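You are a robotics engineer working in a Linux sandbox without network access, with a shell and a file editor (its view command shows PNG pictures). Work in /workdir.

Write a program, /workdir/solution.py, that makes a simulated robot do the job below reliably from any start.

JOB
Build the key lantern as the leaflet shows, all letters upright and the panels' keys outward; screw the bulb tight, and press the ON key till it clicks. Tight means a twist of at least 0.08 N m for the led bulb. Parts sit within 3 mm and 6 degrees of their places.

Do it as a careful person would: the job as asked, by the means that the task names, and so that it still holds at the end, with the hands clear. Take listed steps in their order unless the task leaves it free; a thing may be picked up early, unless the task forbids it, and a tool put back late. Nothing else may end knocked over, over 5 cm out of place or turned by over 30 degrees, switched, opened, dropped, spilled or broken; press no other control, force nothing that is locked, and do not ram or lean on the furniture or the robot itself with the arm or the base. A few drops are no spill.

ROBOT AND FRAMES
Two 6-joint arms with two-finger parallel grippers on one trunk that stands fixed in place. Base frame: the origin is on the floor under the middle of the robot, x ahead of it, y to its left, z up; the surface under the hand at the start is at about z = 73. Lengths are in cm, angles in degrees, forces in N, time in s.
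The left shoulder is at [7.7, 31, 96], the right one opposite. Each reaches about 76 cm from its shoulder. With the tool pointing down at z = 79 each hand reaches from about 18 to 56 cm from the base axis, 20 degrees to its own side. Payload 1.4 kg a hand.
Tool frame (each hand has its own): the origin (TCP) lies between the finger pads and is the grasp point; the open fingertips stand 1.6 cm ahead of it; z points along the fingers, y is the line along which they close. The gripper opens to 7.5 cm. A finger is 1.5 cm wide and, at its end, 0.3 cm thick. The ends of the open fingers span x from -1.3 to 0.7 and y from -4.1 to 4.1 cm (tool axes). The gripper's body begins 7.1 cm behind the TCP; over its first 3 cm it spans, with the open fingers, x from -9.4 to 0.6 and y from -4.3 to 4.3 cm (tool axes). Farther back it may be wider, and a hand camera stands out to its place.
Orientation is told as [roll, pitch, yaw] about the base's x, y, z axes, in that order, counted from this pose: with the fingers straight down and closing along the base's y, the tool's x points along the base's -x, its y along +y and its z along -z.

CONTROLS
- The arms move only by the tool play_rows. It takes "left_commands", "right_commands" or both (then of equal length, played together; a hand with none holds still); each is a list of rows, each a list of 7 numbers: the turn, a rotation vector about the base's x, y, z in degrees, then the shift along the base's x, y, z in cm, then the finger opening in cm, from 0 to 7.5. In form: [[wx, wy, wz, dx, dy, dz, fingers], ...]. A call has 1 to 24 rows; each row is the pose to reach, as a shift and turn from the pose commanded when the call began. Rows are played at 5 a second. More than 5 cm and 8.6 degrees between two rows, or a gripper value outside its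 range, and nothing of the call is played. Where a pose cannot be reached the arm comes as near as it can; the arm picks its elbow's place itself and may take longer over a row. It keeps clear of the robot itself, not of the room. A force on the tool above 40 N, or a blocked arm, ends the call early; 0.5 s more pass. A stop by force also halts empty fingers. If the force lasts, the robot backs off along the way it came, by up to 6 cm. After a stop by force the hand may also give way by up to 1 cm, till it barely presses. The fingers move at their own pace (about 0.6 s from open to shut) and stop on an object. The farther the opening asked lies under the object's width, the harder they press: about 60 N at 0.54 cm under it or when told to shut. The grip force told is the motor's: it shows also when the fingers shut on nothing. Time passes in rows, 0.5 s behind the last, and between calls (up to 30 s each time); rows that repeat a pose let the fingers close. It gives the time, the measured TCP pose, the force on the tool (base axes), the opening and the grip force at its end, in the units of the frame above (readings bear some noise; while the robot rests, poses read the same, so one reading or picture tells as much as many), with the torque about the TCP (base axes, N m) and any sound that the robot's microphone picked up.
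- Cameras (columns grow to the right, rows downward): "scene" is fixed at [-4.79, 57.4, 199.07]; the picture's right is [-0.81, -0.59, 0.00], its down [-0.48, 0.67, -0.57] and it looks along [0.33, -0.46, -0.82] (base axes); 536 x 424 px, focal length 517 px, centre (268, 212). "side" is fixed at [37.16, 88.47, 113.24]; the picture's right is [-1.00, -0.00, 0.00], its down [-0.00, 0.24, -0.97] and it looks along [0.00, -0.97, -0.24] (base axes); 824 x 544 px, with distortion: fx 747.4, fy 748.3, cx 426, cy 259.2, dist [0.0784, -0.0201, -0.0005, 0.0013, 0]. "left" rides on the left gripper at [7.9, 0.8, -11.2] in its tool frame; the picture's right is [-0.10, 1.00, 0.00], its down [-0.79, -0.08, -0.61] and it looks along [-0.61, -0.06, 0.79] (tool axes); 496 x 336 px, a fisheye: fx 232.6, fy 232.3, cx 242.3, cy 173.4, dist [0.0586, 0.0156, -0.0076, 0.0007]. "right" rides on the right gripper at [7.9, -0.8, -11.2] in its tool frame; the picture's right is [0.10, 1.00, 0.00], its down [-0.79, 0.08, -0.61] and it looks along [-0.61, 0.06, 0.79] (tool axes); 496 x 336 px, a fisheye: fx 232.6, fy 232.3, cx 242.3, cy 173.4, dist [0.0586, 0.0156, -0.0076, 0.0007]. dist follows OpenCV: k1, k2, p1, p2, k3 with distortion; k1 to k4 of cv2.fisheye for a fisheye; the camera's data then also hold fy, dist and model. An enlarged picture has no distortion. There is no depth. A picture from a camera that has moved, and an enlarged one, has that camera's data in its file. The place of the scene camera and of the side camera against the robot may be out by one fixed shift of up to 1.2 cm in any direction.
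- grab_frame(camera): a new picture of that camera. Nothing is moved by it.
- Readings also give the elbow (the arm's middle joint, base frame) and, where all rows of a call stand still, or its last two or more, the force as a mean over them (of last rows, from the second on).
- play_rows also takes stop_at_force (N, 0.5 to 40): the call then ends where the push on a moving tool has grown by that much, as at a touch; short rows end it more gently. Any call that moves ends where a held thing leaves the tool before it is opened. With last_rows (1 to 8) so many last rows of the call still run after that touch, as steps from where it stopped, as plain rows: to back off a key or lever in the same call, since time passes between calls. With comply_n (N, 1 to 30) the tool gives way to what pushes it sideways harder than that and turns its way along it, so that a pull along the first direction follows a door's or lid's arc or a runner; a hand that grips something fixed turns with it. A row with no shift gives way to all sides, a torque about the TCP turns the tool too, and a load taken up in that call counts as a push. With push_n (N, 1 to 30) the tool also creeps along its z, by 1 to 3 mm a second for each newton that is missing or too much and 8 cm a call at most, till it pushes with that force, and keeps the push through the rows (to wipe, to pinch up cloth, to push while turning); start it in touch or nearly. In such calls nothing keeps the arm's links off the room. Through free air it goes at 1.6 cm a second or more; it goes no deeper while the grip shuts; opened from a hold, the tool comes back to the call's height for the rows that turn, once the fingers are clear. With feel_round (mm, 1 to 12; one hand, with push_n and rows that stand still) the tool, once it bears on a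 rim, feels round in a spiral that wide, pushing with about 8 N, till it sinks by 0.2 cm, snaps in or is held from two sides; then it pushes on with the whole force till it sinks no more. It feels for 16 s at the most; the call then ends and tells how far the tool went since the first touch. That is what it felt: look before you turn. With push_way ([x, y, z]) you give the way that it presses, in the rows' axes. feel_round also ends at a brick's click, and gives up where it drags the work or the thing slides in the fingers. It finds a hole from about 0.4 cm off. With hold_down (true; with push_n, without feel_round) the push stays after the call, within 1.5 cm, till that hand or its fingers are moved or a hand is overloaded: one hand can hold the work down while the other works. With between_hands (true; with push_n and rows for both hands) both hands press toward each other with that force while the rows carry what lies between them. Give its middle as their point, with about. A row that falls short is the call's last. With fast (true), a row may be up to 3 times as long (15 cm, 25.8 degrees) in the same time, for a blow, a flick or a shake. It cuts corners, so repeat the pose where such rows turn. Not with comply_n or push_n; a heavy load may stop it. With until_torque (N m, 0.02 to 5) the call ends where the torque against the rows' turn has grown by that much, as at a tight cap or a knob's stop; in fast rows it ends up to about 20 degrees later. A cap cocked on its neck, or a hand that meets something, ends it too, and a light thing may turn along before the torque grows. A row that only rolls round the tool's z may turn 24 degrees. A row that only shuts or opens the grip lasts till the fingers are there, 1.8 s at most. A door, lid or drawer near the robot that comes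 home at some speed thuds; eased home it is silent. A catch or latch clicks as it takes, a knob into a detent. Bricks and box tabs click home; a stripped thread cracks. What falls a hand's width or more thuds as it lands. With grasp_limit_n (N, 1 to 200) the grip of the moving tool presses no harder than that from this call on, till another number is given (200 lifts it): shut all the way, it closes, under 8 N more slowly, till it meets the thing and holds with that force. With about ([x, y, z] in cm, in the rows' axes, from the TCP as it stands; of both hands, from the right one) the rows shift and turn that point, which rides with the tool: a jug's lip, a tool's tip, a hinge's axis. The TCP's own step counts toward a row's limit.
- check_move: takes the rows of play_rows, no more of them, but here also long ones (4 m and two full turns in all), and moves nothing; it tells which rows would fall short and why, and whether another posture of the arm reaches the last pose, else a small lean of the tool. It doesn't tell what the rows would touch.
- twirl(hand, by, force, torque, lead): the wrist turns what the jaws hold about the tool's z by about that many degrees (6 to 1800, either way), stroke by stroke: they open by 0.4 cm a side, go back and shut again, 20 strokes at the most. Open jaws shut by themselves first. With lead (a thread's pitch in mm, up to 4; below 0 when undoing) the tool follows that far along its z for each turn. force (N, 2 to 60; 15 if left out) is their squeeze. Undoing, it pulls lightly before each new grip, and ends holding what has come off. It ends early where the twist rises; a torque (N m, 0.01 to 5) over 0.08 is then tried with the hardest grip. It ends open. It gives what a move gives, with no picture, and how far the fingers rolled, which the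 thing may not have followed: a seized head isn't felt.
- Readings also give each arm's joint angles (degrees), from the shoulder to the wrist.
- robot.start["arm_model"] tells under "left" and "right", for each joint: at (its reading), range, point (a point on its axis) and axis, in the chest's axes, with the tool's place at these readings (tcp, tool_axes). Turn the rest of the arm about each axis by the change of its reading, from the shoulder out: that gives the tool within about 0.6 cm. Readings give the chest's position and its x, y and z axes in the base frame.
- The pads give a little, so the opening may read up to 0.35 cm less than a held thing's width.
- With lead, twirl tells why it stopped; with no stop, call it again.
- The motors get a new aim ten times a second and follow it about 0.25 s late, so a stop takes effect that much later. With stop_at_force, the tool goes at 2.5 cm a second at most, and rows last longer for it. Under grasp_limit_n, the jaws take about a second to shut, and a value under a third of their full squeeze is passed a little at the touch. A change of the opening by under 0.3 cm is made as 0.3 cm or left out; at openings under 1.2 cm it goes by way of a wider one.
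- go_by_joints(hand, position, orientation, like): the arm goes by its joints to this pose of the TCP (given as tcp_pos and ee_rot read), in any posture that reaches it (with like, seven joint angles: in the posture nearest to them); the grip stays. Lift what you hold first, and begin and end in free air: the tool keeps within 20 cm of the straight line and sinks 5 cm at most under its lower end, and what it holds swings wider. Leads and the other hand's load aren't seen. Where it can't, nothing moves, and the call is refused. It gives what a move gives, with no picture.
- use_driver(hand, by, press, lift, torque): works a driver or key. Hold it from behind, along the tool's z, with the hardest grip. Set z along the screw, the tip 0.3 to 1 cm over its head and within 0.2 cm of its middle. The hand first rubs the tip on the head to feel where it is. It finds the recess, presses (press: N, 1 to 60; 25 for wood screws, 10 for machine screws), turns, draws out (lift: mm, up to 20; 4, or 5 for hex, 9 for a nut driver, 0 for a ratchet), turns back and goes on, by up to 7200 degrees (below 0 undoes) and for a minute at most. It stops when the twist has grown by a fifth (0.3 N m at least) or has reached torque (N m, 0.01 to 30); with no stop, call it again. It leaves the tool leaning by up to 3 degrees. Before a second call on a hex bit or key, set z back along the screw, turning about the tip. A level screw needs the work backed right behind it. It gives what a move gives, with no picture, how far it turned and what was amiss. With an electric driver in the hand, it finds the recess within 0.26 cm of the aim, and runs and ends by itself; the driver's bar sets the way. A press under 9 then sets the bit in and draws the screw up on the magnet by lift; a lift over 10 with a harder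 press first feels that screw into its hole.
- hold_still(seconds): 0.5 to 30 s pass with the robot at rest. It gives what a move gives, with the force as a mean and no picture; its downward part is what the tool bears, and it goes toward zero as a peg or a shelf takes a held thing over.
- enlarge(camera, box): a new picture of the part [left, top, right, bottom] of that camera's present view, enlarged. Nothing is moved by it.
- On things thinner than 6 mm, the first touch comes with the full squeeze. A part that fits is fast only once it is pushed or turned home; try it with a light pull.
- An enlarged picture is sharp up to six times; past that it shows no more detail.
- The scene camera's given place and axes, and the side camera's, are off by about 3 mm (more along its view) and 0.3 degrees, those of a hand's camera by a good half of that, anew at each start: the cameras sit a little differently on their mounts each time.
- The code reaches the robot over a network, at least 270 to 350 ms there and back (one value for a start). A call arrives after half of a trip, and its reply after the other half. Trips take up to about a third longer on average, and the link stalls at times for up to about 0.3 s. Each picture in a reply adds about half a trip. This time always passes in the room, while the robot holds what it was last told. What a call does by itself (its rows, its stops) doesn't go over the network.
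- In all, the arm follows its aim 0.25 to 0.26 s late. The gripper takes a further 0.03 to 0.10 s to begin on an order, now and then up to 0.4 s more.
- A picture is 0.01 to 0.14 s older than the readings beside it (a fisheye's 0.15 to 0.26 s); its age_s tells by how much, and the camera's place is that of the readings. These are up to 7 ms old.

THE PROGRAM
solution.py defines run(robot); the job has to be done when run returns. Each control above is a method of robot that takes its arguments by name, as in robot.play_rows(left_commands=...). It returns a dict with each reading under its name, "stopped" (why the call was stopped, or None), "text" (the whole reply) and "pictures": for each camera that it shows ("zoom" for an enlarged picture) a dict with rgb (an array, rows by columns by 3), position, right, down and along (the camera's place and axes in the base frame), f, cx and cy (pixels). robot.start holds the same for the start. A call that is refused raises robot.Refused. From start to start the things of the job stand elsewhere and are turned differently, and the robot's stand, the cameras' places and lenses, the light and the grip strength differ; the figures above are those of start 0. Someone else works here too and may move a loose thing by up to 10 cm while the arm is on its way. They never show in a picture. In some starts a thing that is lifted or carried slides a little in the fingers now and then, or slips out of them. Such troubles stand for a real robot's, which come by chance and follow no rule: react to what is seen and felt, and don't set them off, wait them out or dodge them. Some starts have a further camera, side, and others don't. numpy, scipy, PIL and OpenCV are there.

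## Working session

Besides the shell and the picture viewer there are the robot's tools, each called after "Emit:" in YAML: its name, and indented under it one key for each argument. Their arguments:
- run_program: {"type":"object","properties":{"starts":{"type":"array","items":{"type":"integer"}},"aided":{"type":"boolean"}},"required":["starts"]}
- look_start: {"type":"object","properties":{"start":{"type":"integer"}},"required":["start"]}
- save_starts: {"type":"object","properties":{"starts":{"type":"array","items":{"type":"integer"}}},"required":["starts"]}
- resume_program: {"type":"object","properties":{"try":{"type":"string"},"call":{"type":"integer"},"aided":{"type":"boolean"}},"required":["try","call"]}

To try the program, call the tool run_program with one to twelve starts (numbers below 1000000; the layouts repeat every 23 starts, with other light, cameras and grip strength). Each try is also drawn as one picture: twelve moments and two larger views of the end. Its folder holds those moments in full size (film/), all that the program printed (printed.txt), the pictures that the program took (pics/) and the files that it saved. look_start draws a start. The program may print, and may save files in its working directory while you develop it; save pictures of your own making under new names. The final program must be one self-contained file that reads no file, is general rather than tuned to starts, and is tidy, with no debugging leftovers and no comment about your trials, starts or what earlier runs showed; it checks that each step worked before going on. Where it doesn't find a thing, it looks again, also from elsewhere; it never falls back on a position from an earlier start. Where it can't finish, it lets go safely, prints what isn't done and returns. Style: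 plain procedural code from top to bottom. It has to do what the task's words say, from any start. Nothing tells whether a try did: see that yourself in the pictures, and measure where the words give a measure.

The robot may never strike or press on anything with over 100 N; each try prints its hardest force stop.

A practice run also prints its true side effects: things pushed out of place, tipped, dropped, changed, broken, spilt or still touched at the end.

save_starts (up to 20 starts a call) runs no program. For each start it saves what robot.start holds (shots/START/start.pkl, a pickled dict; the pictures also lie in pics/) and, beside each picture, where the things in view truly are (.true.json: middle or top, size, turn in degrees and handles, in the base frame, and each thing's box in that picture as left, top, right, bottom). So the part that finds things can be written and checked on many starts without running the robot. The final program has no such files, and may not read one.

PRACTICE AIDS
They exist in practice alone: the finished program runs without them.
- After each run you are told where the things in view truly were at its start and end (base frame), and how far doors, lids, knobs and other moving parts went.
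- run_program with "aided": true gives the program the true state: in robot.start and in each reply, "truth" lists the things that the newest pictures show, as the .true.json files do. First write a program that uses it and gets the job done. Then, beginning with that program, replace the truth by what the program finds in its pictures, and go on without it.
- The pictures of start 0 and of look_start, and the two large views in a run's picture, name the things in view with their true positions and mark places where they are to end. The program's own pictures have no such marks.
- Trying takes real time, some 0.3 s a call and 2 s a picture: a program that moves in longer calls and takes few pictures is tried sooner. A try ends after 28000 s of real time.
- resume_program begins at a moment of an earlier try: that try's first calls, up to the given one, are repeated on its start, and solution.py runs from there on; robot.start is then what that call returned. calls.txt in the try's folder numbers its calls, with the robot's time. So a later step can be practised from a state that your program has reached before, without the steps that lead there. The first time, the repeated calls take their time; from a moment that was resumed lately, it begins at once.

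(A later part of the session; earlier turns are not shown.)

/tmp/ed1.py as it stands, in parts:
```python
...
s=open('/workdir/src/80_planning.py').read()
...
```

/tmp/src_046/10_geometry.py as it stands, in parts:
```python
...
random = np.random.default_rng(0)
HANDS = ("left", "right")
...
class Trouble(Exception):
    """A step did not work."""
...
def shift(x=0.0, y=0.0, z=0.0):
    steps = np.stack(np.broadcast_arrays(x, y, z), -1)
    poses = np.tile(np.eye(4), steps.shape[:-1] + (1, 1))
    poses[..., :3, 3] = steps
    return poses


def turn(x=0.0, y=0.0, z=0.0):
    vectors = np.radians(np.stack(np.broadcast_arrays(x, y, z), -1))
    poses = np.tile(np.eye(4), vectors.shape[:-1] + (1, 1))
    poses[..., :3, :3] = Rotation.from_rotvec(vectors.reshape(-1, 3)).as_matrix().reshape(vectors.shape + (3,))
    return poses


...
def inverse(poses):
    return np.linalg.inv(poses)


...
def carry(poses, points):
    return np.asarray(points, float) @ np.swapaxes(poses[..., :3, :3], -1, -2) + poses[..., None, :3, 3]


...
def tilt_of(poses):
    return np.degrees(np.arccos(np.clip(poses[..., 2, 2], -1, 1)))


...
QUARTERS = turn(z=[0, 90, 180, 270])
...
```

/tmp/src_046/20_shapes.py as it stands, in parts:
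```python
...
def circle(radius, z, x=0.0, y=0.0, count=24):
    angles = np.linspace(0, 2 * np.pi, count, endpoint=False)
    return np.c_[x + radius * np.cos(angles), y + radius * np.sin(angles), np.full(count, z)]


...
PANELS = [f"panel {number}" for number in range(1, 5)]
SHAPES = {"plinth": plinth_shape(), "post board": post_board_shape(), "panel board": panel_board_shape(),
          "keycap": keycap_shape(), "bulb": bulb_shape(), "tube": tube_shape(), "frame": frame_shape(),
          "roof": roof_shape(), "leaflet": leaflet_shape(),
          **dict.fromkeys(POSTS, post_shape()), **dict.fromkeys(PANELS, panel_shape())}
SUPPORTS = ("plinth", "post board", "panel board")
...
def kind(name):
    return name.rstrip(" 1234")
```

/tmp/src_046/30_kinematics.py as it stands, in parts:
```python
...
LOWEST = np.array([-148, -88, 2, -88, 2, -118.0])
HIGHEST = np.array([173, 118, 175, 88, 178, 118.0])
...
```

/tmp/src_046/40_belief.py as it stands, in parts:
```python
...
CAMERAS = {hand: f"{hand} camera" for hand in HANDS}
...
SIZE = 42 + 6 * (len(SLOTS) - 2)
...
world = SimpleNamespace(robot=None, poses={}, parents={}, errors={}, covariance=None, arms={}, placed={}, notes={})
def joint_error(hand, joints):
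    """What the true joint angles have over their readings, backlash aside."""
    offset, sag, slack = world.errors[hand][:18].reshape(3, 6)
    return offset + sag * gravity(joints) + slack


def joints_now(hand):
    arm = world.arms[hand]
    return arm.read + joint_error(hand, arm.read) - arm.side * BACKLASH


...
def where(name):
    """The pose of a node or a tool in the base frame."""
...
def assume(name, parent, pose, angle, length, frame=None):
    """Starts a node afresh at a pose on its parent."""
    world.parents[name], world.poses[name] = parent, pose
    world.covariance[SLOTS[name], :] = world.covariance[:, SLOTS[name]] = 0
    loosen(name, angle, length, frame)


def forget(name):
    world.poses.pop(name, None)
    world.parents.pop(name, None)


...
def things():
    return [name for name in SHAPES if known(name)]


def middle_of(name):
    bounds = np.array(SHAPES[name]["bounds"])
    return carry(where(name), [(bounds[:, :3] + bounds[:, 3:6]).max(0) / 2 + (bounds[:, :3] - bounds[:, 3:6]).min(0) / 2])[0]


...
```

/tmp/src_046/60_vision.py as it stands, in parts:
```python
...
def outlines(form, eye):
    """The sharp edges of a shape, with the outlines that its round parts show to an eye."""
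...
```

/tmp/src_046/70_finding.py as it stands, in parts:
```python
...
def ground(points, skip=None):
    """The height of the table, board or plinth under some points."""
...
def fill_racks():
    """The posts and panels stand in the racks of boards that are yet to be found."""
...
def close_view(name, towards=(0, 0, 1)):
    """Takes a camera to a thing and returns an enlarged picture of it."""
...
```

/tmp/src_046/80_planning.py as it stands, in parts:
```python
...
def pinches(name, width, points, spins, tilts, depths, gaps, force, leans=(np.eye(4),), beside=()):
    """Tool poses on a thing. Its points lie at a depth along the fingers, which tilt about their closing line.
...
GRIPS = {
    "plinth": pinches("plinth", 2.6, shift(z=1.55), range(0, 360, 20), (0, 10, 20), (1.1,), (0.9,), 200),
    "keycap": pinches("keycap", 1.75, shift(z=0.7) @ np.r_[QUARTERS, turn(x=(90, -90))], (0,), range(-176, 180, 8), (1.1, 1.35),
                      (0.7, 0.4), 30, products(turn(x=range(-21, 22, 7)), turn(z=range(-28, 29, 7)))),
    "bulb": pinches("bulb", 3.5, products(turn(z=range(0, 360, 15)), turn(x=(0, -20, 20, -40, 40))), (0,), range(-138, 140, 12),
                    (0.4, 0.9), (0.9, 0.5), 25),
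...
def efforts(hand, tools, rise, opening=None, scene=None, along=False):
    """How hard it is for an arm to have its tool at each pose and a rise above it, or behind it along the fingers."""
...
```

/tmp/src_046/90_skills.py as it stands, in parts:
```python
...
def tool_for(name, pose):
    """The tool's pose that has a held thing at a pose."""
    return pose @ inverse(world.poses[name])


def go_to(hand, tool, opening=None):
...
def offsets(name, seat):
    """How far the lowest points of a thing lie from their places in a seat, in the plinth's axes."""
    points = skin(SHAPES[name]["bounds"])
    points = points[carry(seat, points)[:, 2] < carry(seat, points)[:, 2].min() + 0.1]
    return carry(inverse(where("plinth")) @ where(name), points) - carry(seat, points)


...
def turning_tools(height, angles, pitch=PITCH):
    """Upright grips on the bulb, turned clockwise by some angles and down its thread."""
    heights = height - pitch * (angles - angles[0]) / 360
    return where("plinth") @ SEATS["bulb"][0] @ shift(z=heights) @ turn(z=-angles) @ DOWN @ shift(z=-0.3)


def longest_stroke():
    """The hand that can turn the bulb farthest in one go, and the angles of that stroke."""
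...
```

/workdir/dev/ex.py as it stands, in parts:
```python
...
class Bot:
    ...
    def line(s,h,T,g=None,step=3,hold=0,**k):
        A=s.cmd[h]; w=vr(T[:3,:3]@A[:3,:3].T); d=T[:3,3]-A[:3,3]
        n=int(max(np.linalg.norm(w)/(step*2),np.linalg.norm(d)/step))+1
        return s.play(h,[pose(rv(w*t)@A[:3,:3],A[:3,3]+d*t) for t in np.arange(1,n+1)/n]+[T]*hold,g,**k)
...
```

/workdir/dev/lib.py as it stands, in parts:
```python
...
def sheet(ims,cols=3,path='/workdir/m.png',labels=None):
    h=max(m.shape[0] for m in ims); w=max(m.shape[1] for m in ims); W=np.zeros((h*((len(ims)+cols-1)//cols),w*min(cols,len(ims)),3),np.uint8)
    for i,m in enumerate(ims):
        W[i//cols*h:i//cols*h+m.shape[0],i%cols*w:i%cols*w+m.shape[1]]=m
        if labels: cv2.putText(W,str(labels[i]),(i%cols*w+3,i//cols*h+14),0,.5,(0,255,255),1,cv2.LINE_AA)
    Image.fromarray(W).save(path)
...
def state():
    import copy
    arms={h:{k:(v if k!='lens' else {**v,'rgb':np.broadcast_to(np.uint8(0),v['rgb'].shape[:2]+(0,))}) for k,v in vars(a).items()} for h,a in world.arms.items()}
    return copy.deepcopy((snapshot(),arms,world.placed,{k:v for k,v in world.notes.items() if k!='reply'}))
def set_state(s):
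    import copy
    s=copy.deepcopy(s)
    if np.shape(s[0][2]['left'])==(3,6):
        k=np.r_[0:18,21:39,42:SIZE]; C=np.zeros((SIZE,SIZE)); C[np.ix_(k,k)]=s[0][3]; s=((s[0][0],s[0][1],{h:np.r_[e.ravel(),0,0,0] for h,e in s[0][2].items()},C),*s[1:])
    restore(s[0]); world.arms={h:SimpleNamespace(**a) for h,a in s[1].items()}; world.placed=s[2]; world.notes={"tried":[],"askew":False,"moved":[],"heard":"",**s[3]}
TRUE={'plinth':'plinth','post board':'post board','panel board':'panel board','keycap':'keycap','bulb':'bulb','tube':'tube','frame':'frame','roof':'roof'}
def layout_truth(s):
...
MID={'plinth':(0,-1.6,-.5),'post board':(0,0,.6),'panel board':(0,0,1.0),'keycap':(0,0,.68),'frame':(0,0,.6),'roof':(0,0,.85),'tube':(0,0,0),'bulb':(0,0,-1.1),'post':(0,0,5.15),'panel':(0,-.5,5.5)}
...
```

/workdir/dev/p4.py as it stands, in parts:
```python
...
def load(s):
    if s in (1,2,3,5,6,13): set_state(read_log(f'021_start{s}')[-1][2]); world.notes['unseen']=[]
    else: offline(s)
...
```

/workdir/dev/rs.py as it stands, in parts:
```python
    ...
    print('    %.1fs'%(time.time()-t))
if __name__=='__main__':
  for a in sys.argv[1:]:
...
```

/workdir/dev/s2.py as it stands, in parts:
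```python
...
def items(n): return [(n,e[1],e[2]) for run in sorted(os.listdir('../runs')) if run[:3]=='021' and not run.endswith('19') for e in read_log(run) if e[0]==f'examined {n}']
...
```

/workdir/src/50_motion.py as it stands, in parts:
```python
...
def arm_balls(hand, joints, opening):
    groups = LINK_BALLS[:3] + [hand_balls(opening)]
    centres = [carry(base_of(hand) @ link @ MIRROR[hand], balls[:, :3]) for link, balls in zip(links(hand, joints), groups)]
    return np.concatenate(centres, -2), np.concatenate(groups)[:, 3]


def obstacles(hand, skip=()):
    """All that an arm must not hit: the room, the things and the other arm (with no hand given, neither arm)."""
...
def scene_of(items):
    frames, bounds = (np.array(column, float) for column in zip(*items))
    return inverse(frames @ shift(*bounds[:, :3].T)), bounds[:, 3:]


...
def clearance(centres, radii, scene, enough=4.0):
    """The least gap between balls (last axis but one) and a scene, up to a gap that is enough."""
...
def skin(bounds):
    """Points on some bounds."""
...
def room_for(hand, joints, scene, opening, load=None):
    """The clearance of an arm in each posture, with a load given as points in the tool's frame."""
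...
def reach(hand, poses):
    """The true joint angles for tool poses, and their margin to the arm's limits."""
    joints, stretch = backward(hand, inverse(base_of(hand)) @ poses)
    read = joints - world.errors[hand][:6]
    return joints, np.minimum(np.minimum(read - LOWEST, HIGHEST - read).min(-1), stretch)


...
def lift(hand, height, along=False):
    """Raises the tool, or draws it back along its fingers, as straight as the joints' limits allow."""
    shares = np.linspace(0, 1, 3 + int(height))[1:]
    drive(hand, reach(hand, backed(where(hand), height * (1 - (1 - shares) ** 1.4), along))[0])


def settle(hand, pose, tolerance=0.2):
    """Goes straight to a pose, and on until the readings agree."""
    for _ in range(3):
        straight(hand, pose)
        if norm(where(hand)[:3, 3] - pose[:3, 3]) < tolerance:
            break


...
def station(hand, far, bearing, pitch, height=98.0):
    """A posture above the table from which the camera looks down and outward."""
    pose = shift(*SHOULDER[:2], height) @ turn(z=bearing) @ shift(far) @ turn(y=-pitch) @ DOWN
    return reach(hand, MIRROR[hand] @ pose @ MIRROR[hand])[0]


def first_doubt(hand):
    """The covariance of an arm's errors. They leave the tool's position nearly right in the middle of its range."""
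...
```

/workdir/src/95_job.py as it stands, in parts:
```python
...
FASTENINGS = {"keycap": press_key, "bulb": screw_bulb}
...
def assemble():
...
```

```bash
cd /workdir/dev; nproc; free -g | head -2; cat > dry.py <<'EOF'
"""dry.py FROM TO : random layouts, whole job planned with a perfect robot and no pictures"""
from lib import *
import lib,traceback
EV=[]
def rep(tag,name=None,view=None,info=None): EV.append((tag,name,info,state() if tag=='TROUBLE' else None))
lib.report=rep; lib.note=lambda *a:None
def room(n,P):
    pts=carry(P,dense(n)); sc=[(where(o),b) for o in things() if o!=n for b in SHAPES[o]['bounds']]
    a=clearance(pts,0.0,scene_of(sc))
    own=scene_of([(P,b) for b in SHAPES[n]['bounds']]) if n!='bulb' else None
    if own: a=min(a,min(clearance(carry(where(o),skin(SHAPES[o]['bounds'])),0.0,own) for o in things() if o!=n and not (n=='tube' and o=='panel board')))
    return a
_D={}
def dense(n):
    if n not in _D:
        L=np.array(SHAPES[n]['lines']); p=np.concatenate([L[:,0]+s*(L[:,1]-L[:,0]) for s in (0,.25,.5,.75)])
        if n=='bulb': p=np.r_[p,np.concatenate([circle(1.75*np.cos(a),1.75*np.sin(a)) for a in np.linspace(-1.57,1.57,13)])]
        if n=='tube': p=np.concatenate([circle(2.5,z) for z in np.linspace(-4,4,12)])
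        _D[n]=p
    return _D[n]
def rest_on(n,P):
    pts=carry(P,dense(n)); return shift(z=(ground(pts)-pts[:,2]).max()+.01)@P
def tipped(n,B,x,y,yaw,most,base=np.eye(4)):
    """flat on the board, or tipped over its edge until it touches the table"""
    P=B@shift(x,y)@turn(z=yaw)@base; ex,ey=abs(x)-12.5,abs(y)-12
    if max(ex,ey)<0: return rest_on(n,P)
    out=B[:3,:3]@(np.array([np.sign(x),0,0]) if ex>ey else np.array([0,np.sign(y),0])); ax=np.cross([0,0,1],out); c=shift(*P[:3,3])
    Ps=[rest_on(n,c@turn(*ax*a)@inverse(c)@P) for a in np.arange(0,most,1.)]
    return min(Ps,key=lambda Q:carry(Q,[MID[n]])[0,2])
def layout(seed):
    rs=np.random.default_rng(seed); U=rs.uniform
    world.poses.clear(); world.parents.clear(); world.covariance=np.zeros((SIZE,SIZE)); world.notes.clear(); world.placed={}
    world.notes.update(heard='',moved=[],tried=[],askew=False,red=PANELS[1:3])
    for h in HANDS:
        world.errors[h]=np.zeros(21); world.errors[h]=rs.multivariate_normal(np.zeros(21),first_doubt(h)); world.errors[h][12:18]=0
        world.arms[h]=SimpleNamespace(read=np.zeros(6),side=np.zeros(6),width=7.5,opening=7.5); world.arms[h].read=station(h,24,50,12,100)
        assume(CAMERAS[h],h,shift(7.9,.8 if h=='left' else -.8,-11.2)@turn(y=-37.6)@turn(z=90),.1,.1)
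    fill_racks(); x0,y0=U(42,52),(U(-12,4) if rs.random()<.93 else U(-20,-12))
    while True:
        for n in SUPPORTS: forget(n)
        assume('post board',None,shift(x0+U(-3,3)-1,y0-30+U(-4,4),73.9)@turn(z=-90+rs.normal()*7),.1,.1)
        assume('panel board',None,shift(x0+U(-3,3)-1,y0+29+U(-4,4),73.9)@turn(z=-93+rs.normal()*6),.1,.1)
        P=shift(x0+U(-2,3),y0+U(-2,2),76.2)@turn(z=U(0,360))@shift(y=1.6)
        if room('plinth',P)>1: break
    assume('plinth',None,P,.1,.1); assume('leaflet',None,shift(max(x0+17,P[0,3]+15)+U(0,3),y0+U(-4,4),73)@turn(z=-90+rs.normal()*4)@turn(x=-27),1,1)
    A,B=where('post board'),where('panel board')
    def draw(n):
        yaw=U(0,360)
        if n=='frame': return tipped(n,A,U(-13,-2),U(-13,0),yaw,12)
        if n=='roof': return tipped(n,A,U(6,14.5),U(-16,-2),yaw,17)
        if n=='keycap':
            x,y=U(-14,16),U(-15,15) if rs.random()<.3 else U(-3,15)
            if max(abs(x)-12.5,abs(y)-12)>.9 and rs.random()<.55: return rest_on(n,A@shift(x,y)@turn(z=yaw)@turn(x=93)@QUARTERS[rs.integers(4)])
            return tipped(n,A,x,y,yaw,40)
        if n=='tube':
            if rs.random()<.8: return rest_on(n,B@shift(U(3,12),U(-10,12))@turn(z=yaw))
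            return rest_on(n,B@shift(*((U(15,20),U(-6,12)) if rs.random()<.5 else (U(4,14),U(15,19))))@turn(z=yaw)@turn(x=90 if rs.random()<.6 else 58))
        x,y=(U(2,18),U(-15,12)) if rs.random()<.65 else (U(-21,19),U(-20,21))
        P=rest_on(n,B@shift(x,y)@turn(z=yaw)@turn(x=73))
        if rs.random()<.3 and room(n,P)>-.02:
            d=turn(z=U(0,360))[:3,0]*.3
            for k in range(25):
                Q=shift(*d)@P
                if room(n,Q)<-.02: break
                P=Q
            P=rest_on(n,P)
        return P
    for n in ('frame','roof','tube','keycap','bulb'):
        while True:
            P=draw(n)
            if room(n,P)>-.03 and P[0,3]>27: break
        assume(n,None,P,.1,.1)
def drive(hand,path,opening=None,learn=False):
    arm=world.arms[hand]
    for _ in range(3): arm.read=np.clip(path[-1]-joint_error(hand,arm.read),LOWEST,HIGHEST)
    if opening is not None: arm.width=arm.opening=float(opening)
TARGET=[None]
def fingers_(hand,opening,force=200): world.arms[hand].width=min(opening,7.5) if opening else GRIPS[kind(TARGET[0])].width
_close=lib.close_on
def close_on_(name,plan,force): TARGET[0]=name; _close(name,plan,force)
def bear_(hand,name,seat,heights,down,aside=(0,0)):
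    path,margin=reach(hand,tool_for(name,where('plinth')@shift(z=heights)@seat))
    if margin.min()<0: raise Trouble(f'the {hand} arm cannot reach (bear)')
    drive(hand,path); world.notes['heard']='snap'; return offsets(name,seat)[:,2].max()
def screw_():
    hand,angles=longest_stroke(); go_to(hand,turning_tools(3.5,angles)[0],5.2); settle(hand,turning_tools(0,angles)[0]); lift(hand,4)
def examine_(name): close_view(name,(-0.35,-0.25,1))
for k,v in dict(drive=drive,fingers=fingers_,close_on=close_on_,bear=bear_,relax=lambda h:None,photograph=lambda *a:None,glance=lambda *a:1.0,check_hold=lambda *a:True,
                look_round=lambda *a:None,second_look=lambda *a:True,examine=examine_,show=lambda *a:None,renew_slack=lambda *a:None).items(): setattr(lib,k,v)
lib.FASTENINGS['bulb']=screw_
def job(seed):
    layout(seed); EV.clear(); t=time.process_time(); first=state(); res='ok'
    try: assemble()
    except Trouble as e: res='FAIL '+str(e)
    except Exception: res='CRASH '+traceback.format_exc()[-300:].replace('\n',' ')
    tr=[(e[1],e[2]) for e in EV if e[0]=='TROUBLE']
    if tr or res!='ok': pickle.dump((first,[e for e in EV if e[0]=='TROUBLE']),open(f'/tmp/dry/{seed}.pkl','wb'))
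    print(seed,res,'%.0fs'%(time.process_time()-t),len(tr),list(dict.fromkeys(f'{a}: {b}' for a,b in tr)),flush=True)
if __name__=='__main__':
    os.makedirs('/tmp/dry',exist_ok=True)
    for seed in (range(*map(int,sys.argv[1:])) if sys.argv[1]!='-' else map(int,sys.argv[2:])): job(seed)
EOF
export OMP_NUM_THREADS=1 OPENBLAS_NUM_THREADS=1; timeout 500 python3 dry.py 0 3
```

```text
2
               total        used        free      shared  buff/cache   available
Mem:               3           0           3           0           0           3
0 CRASH ~~~~~~~~~~~~~~~~~~~^^   File "/workdir/src/90_skills.py", line 390, in press_key     report("pressed", None, None, (force, clicked, world.notes["reply"][plan.hand + "_force"], world.notes["reply"]["stopped"]))                                                    ~~~~~~~~~~~^^^^^^^^^ KeyError: 'reply'  7s 0 []
1 FAIL the right camera finds no place to look from 24s 4 ['keycap: the right camera finds no place to look from']
2 CRASH ~~~~~~~~~~~~~~~~~~~^^   File "/workdir/src/90_skills.py", line 390, in press_key     report("pressed", None, None, (force, clicked, world.notes["reply"][plan.hand + "_force"], world.notes["reply"]["stopped"]))                                                    ~~~~~~~~~~~^^^^^^^^^ KeyError: 'reply'  23s 0 []
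```

```bash
cd /workdir/dev; sed -i "s/world.notes.update(heard='',moved=\[\],tried=\[\],askew=False,red=PANELS\[1:3\])/world.notes.update(heard='',moved=[],tried=[],askew=False,red=PANELS[1:3],reply=__import__('collections').defaultdict(int))/" dry.py
cat > top.py <<'EOF'
"""top.py SEED[:k] ... : top views of dry-run states (k-th trouble, default the layout)"""
from lib import *
def picture(s,title,centre=None,k=6.5):
    set_state(s); W=np.full((460,640,3),255,np.uint8); c=np.array([46,-10.]) if centre is None else centre
    px=lambda p:np.c_[320-(p[:,1]-c[1])*k,230-(p[:,0]-c[0])*k]
    col={'keycap':(255,0,0),'bulb':(0,0,255),'tube':(0,160,200),'frame':(120,60,0),'roof':(220,140,0),'plinth':(90,0,90)}
    for n in things():
        L=carry(where(n),outlines(SHAPES[n],carry(inverse(where(n)),[where(n)[:3,3]+(.01,0,300)])[0]).reshape(-1,3))
        for a,b in px(L).reshape(-1,2,2): cv2.line(W,tuple(a.astype(int).tolist()),tuple(b.astype(int).tolist()),col.get(n,(90,120,90)),1,cv2.LINE_AA)
    for h in HANDS:
        C,R=arm_balls(h,joints_now(h),world.arms[h].width)
        for p,r in zip(px(C),R): cv2.circle(W,tuple(p.astype(int).tolist()),int(r*k),(200,200,200),1)
    cv2.putText(W,title,(3,14),0,.45,(0,0,0),1,cv2.LINE_AA); return W
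if __name__=='__main__':
    ims=[]
    for a in sys.argv[1:]:
        first,tr=pickle.load(open('/tmp/dry/%s.pkl'%a.split(':')[0],'rb')); e=tr[int(a.split(':')[1]) if ':' in a else 0]
        set_state(e[3]); n=e[1]; print(a,n,e[2],world.parents[n],middle_of(n),round(tilt_of(where(n))))
        ims.append(picture(e[3],f'{a} {n}: {e[2]}',middle_of(n)[:2],12))
    sheet(ims,3)
EOF
export OMP_NUM_THREADS=1 OPENBLAS_NUM_THREADS=1; (timeout 560 python3 dry.py 0 40 2 > /tmp/d0.txt 2>&1 &) ; timeout 560 python3 dry.py 1 40 2 > /tmp/d1.txt 2>&1; cat /tmp/d0.txt /tmp/d1.txt | sort -n | cut -c1-250
```

```text
  costs = building_costs(poses, racks) + crowding + (np.min(moving, (0, 2)) + 15) * (norm(poses - now, axis=(1, 2)) > 0)
/workdir/src/80_planning.py:353: RuntimeWarning: invalid value encountered in multiply
0 ok 16s 0 []
1 FAIL the right camera finds no place to look from 24s 4 ['keycap: the right camera finds no place to look from']
2 ok 38s 0 []
3 ok 14s 0 []
4 FAIL no way to bring the keycap to its place 14s 9 ['keycap: no way to bring the keycap to its place']
5 ok 13s 0 []
6 FAIL no way to bring the keycap to its place 13s 9 ['keycap: no way to bring the keycap to its place']
7 FAIL no way to bring the keycap to its place 15s 9 ['keycap: no way to bring the keycap to its place']
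8 ok 16s 0 []
9 ok 15s 0 []
10 FAIL no way to bring the keycap to its place 15s 9 ['keycap: no way to bring the keycap to its place']
11 ok 36s 0 []
12 ok 16s 0 []
13 ok 11s 0 []
14 ok 84s 0 []
15 ok 18s 0 []
16 ok 10s 0 []
17 ok 11s 0 []
18 ok 24s 0 []
19 ok 23s 0 []
20 FAIL no way to bring the keycap to its place 13s 9 ['keycap: no way to bring the keycap to its place']
21 ok 13s 0 []
22 FAIL no hand can turn the bulb 30s 9 ['bulb: no hand can turn the bulb']
23 FAIL no way to bring the keycap to its place 16s 9 ['keycap: no way to bring the keycap to its place']
24 ok 15s 0 []
25 ok 32s 0 []
26 ok 22s 0 []
27 ok 12s 0 []
28 ok 18s 0 []
29 ok 15s 0 []
30 FAIL no way to bring the keycap to its place 15s 9 ['keycap: no way to bring the keycap to its place']
31 ok 16s 0 []
33 ok 12s 0 []
35 FAIL no way to bring the keycap to its place 14s 9 ['keycap: no way to bring the keycap to its place']
37 ok 16s 0 []
39 ok 37s 0 []
```

```bash
cd /workdir/dev; python3 top.py 1 4 6 7 10 20 22 23 30 35
```

```text
1 keycap the right camera finds no place to look from None [ 33.37 -11.37  73.69] 0
4 keycap no way to bring the keycap to its place None [ 53.38 -36.66  74.6 ] 0
6 keycap no way to bring the keycap to its place None [ 61.4  -46.72  74.18] 28
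7 keycap no way to bring the keycap to its place None [ 58.58 -32.2   74.6 ] 0
10 keycap no way to bring the keycap to its place None [ 50.6  -34.43  74.6 ] 0
20 keycap no way to bring the keycap to its place None [ 60.5  -25.85  74.6 ] 0
22 bulb no hand can turn the bulb plinth [54.11 -0.3  80.79] 0
23 keycap no way to bring the keycap to its place None [ 54.3  -41.17  74.6 ] 0
30 keycap no way to bring the keycap to its place None [ 59.67 -39.28  73.9 ] 93
35 keycap no way to bring the keycap to its place None [ 53.29 -31.96  74.6 ] 0
```

View /workdir/m.png

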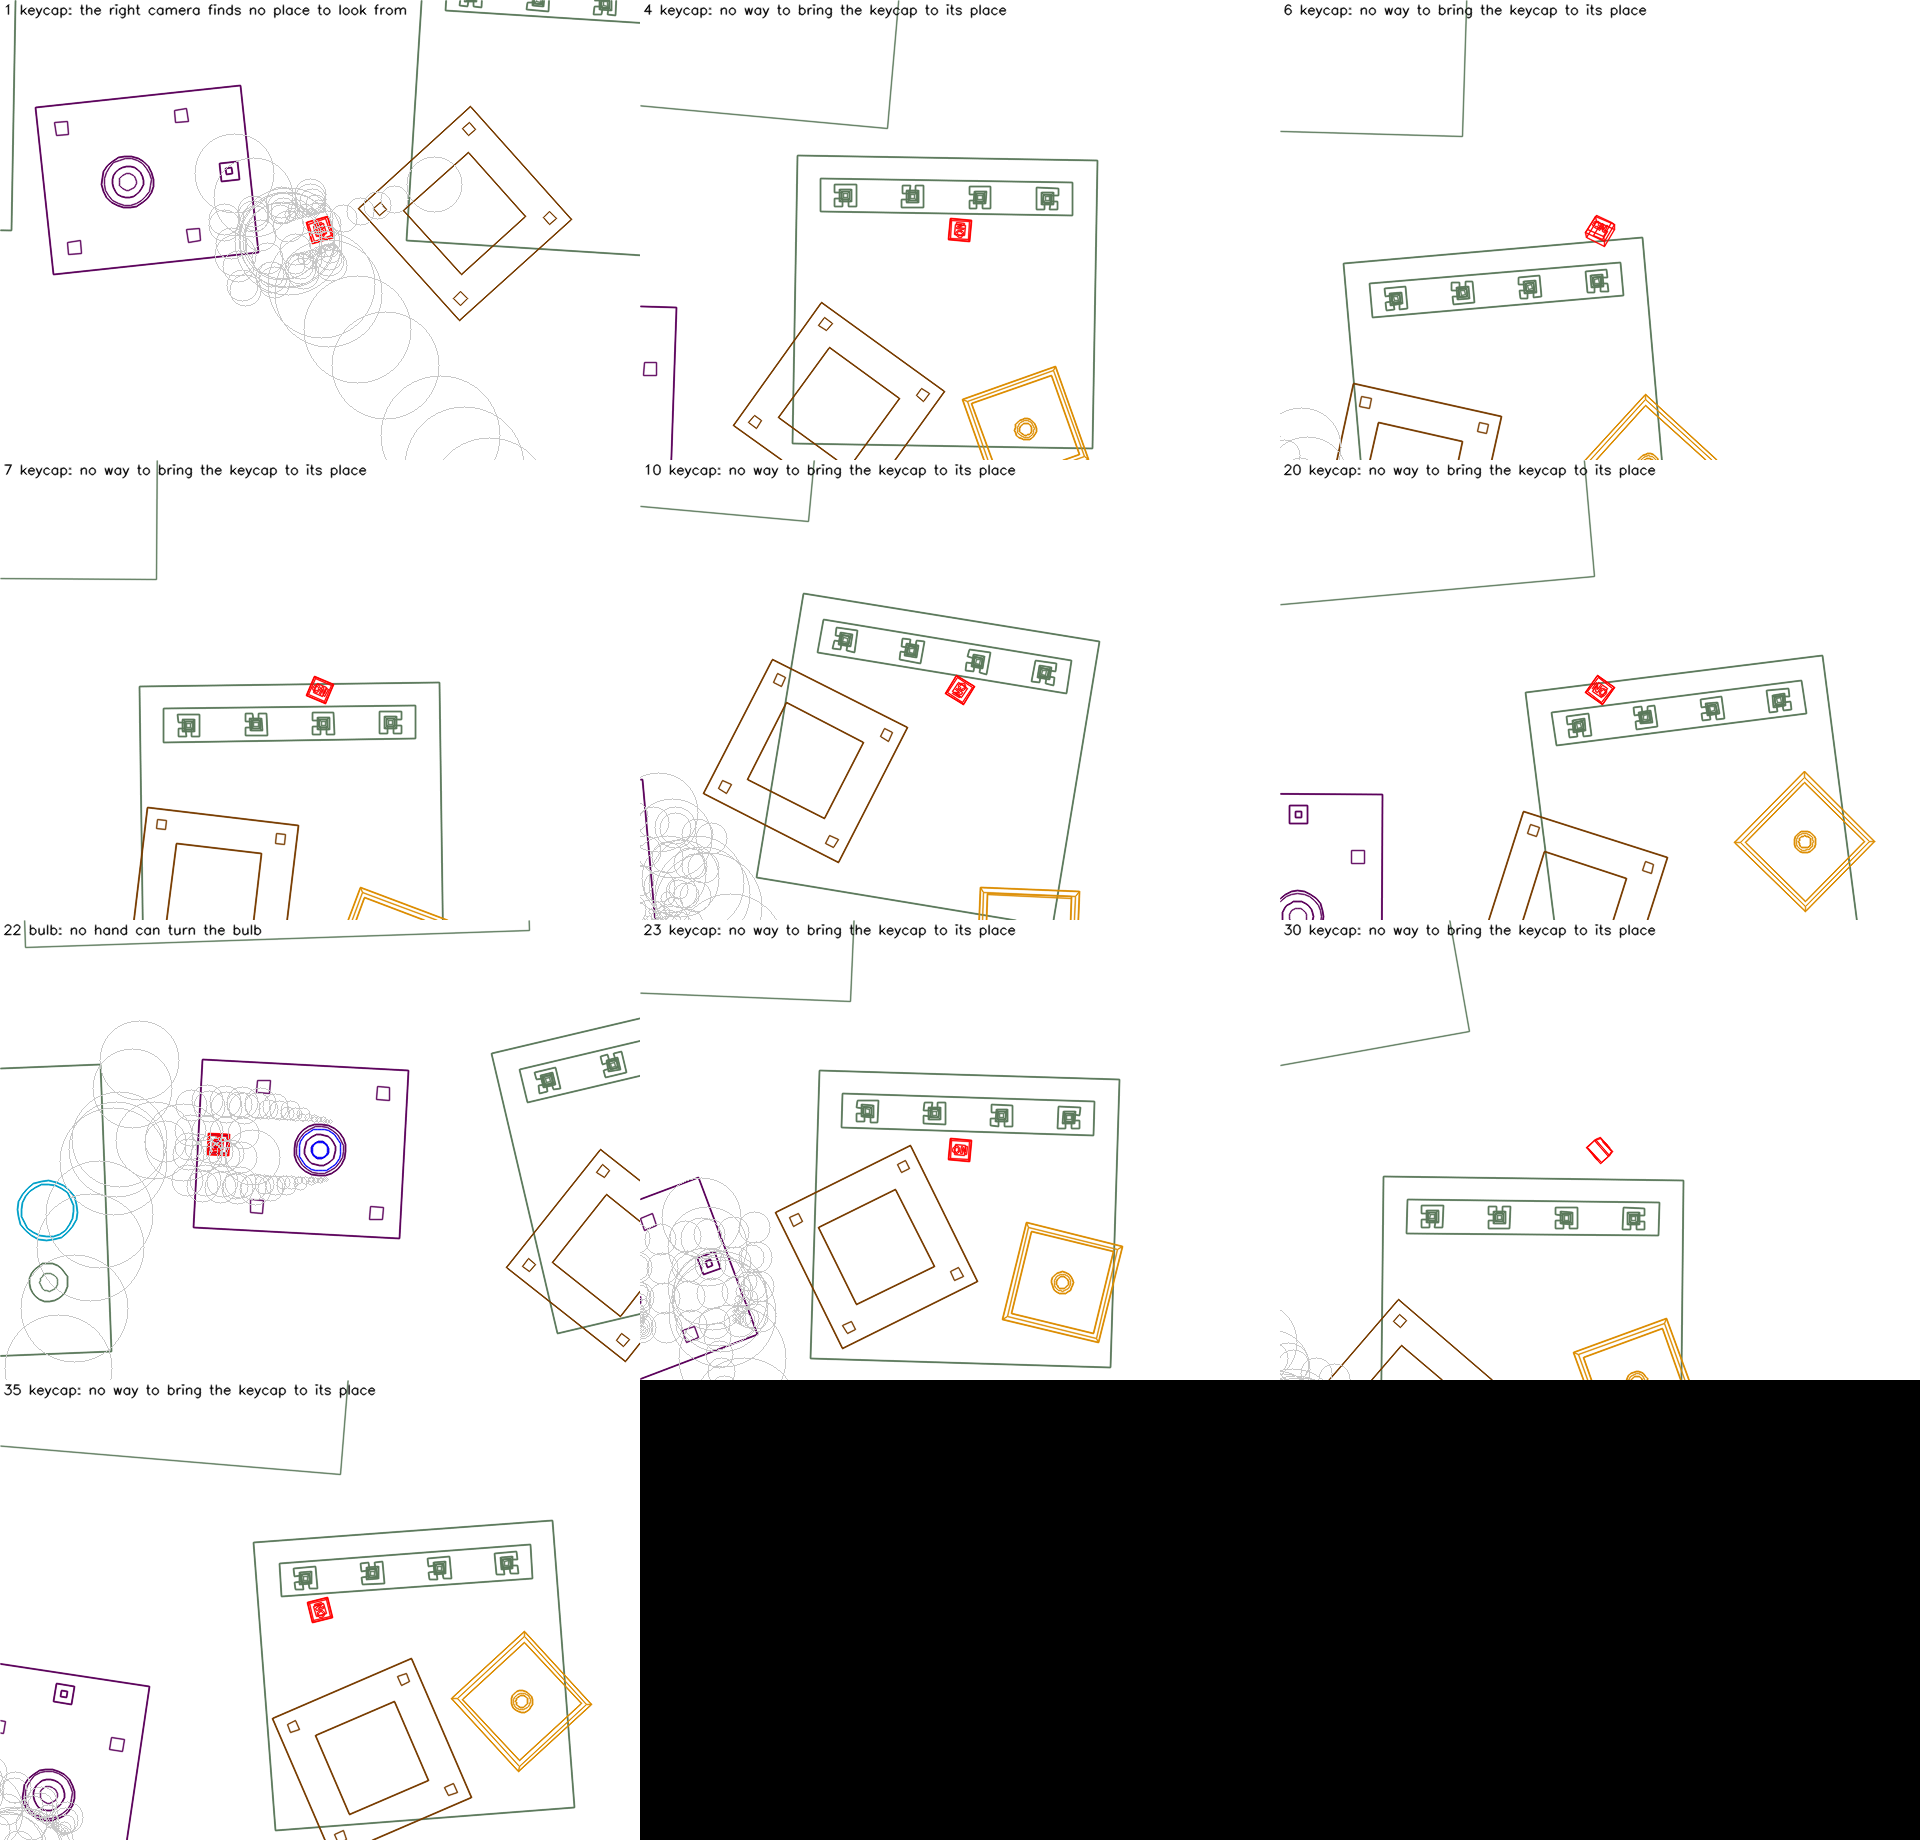

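```bash
cd /workdir/dev; cat > z.py <<'EOF'
from lib import *
first,tr=pickle.load(open('/tmp/dry/1.pkl','rb')); set_state(tr[0][3]); print(world.errors['right'])
print(room_for('right',joints_now('right'),obstacles('right'),7.5), room_for('right',station('right',24,50,12,100),obstacles('right'),7.5))
import glob
E=[]
for r in sorted(glob.glob('/workdir/runs/04[34]*'))[:24]:
    with open(r+'/log.stream','rb') as f:
        for k in range(60): e=pickle.load(f)
    E+=[np.r_[e[2][0][2][h][:6],e[2][0][2][h][18:]] for h in HANDS]
E=np.array(E); print(E.std(0),E.min(0),E.max(0),sep='\n')
print({k:len(g.poses) for k,g in GRIPS.items()})
for t in (20,24,28,32,36):
    print(t,len(pinches("plinth", 2.6, shift(z=1.55), range(0, 360, 20), (t,), (1.1,), (0.9,), 200).poses),len(pinches("plinth", 2.6, shift(z=1.55), range(0, 360, 20), (-t,), (1.1,), (0.9,), 200).poses))
first,tr=pickle.load(open('/tmp/dry/22.pkl','rb')); set_state(first)
for t in (20,30,40,50):
    g=pinches("plinth", 2.6, shift(z=1.55), range(0, 360, 20), (t,), (1.1,), (0.9,), 200)
    print(t,len(g.poses),[efforts(h,where('plinth')@g.poses,2.5,4.4,obstacles(None,['plinth'])).min(initial=np.inf) for h in HANDS])
EOF
python3 z.py
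```

```text
[-1.1  -0.5  -0.57 -0.68 -4.88 -1.83  0.13 -1.61 -1.65 -0.73 -0.19  0.3   0.    0.    0.    0.    0.    0.   -0.99 -0.25 -2.36]
1.3407834417927322 2.5645206758079695
[0.4  0.35 0.35 2.76 1.55 1.91 1.14 0.4  0.27]
[-0.65 -0.81 -0.78 -9.02 -2.89 -5.88 -3.57 -0.74 -0.39]
[0.9  0.92 0.78 5.17 3.92 3.59 1.84 0.77 0.76]
{'plinth': 54, 'keycap': 540, 'bulb': 5760, 'tube': 1536, 'post': 528, 'panel': 96, 'frame': 472, 'roof': 432}
20 18 18
24 0 18
28 0 18
32 0 18
36 0 18
20 18 [np.float64(inf), np.float64(inf)]
30 0 [np.float64(inf), np.float64(inf)]
40 0 [np.float64(inf), np.float64(inf)]
50 0 [np.float64(inf), np.float64(inf)]
```

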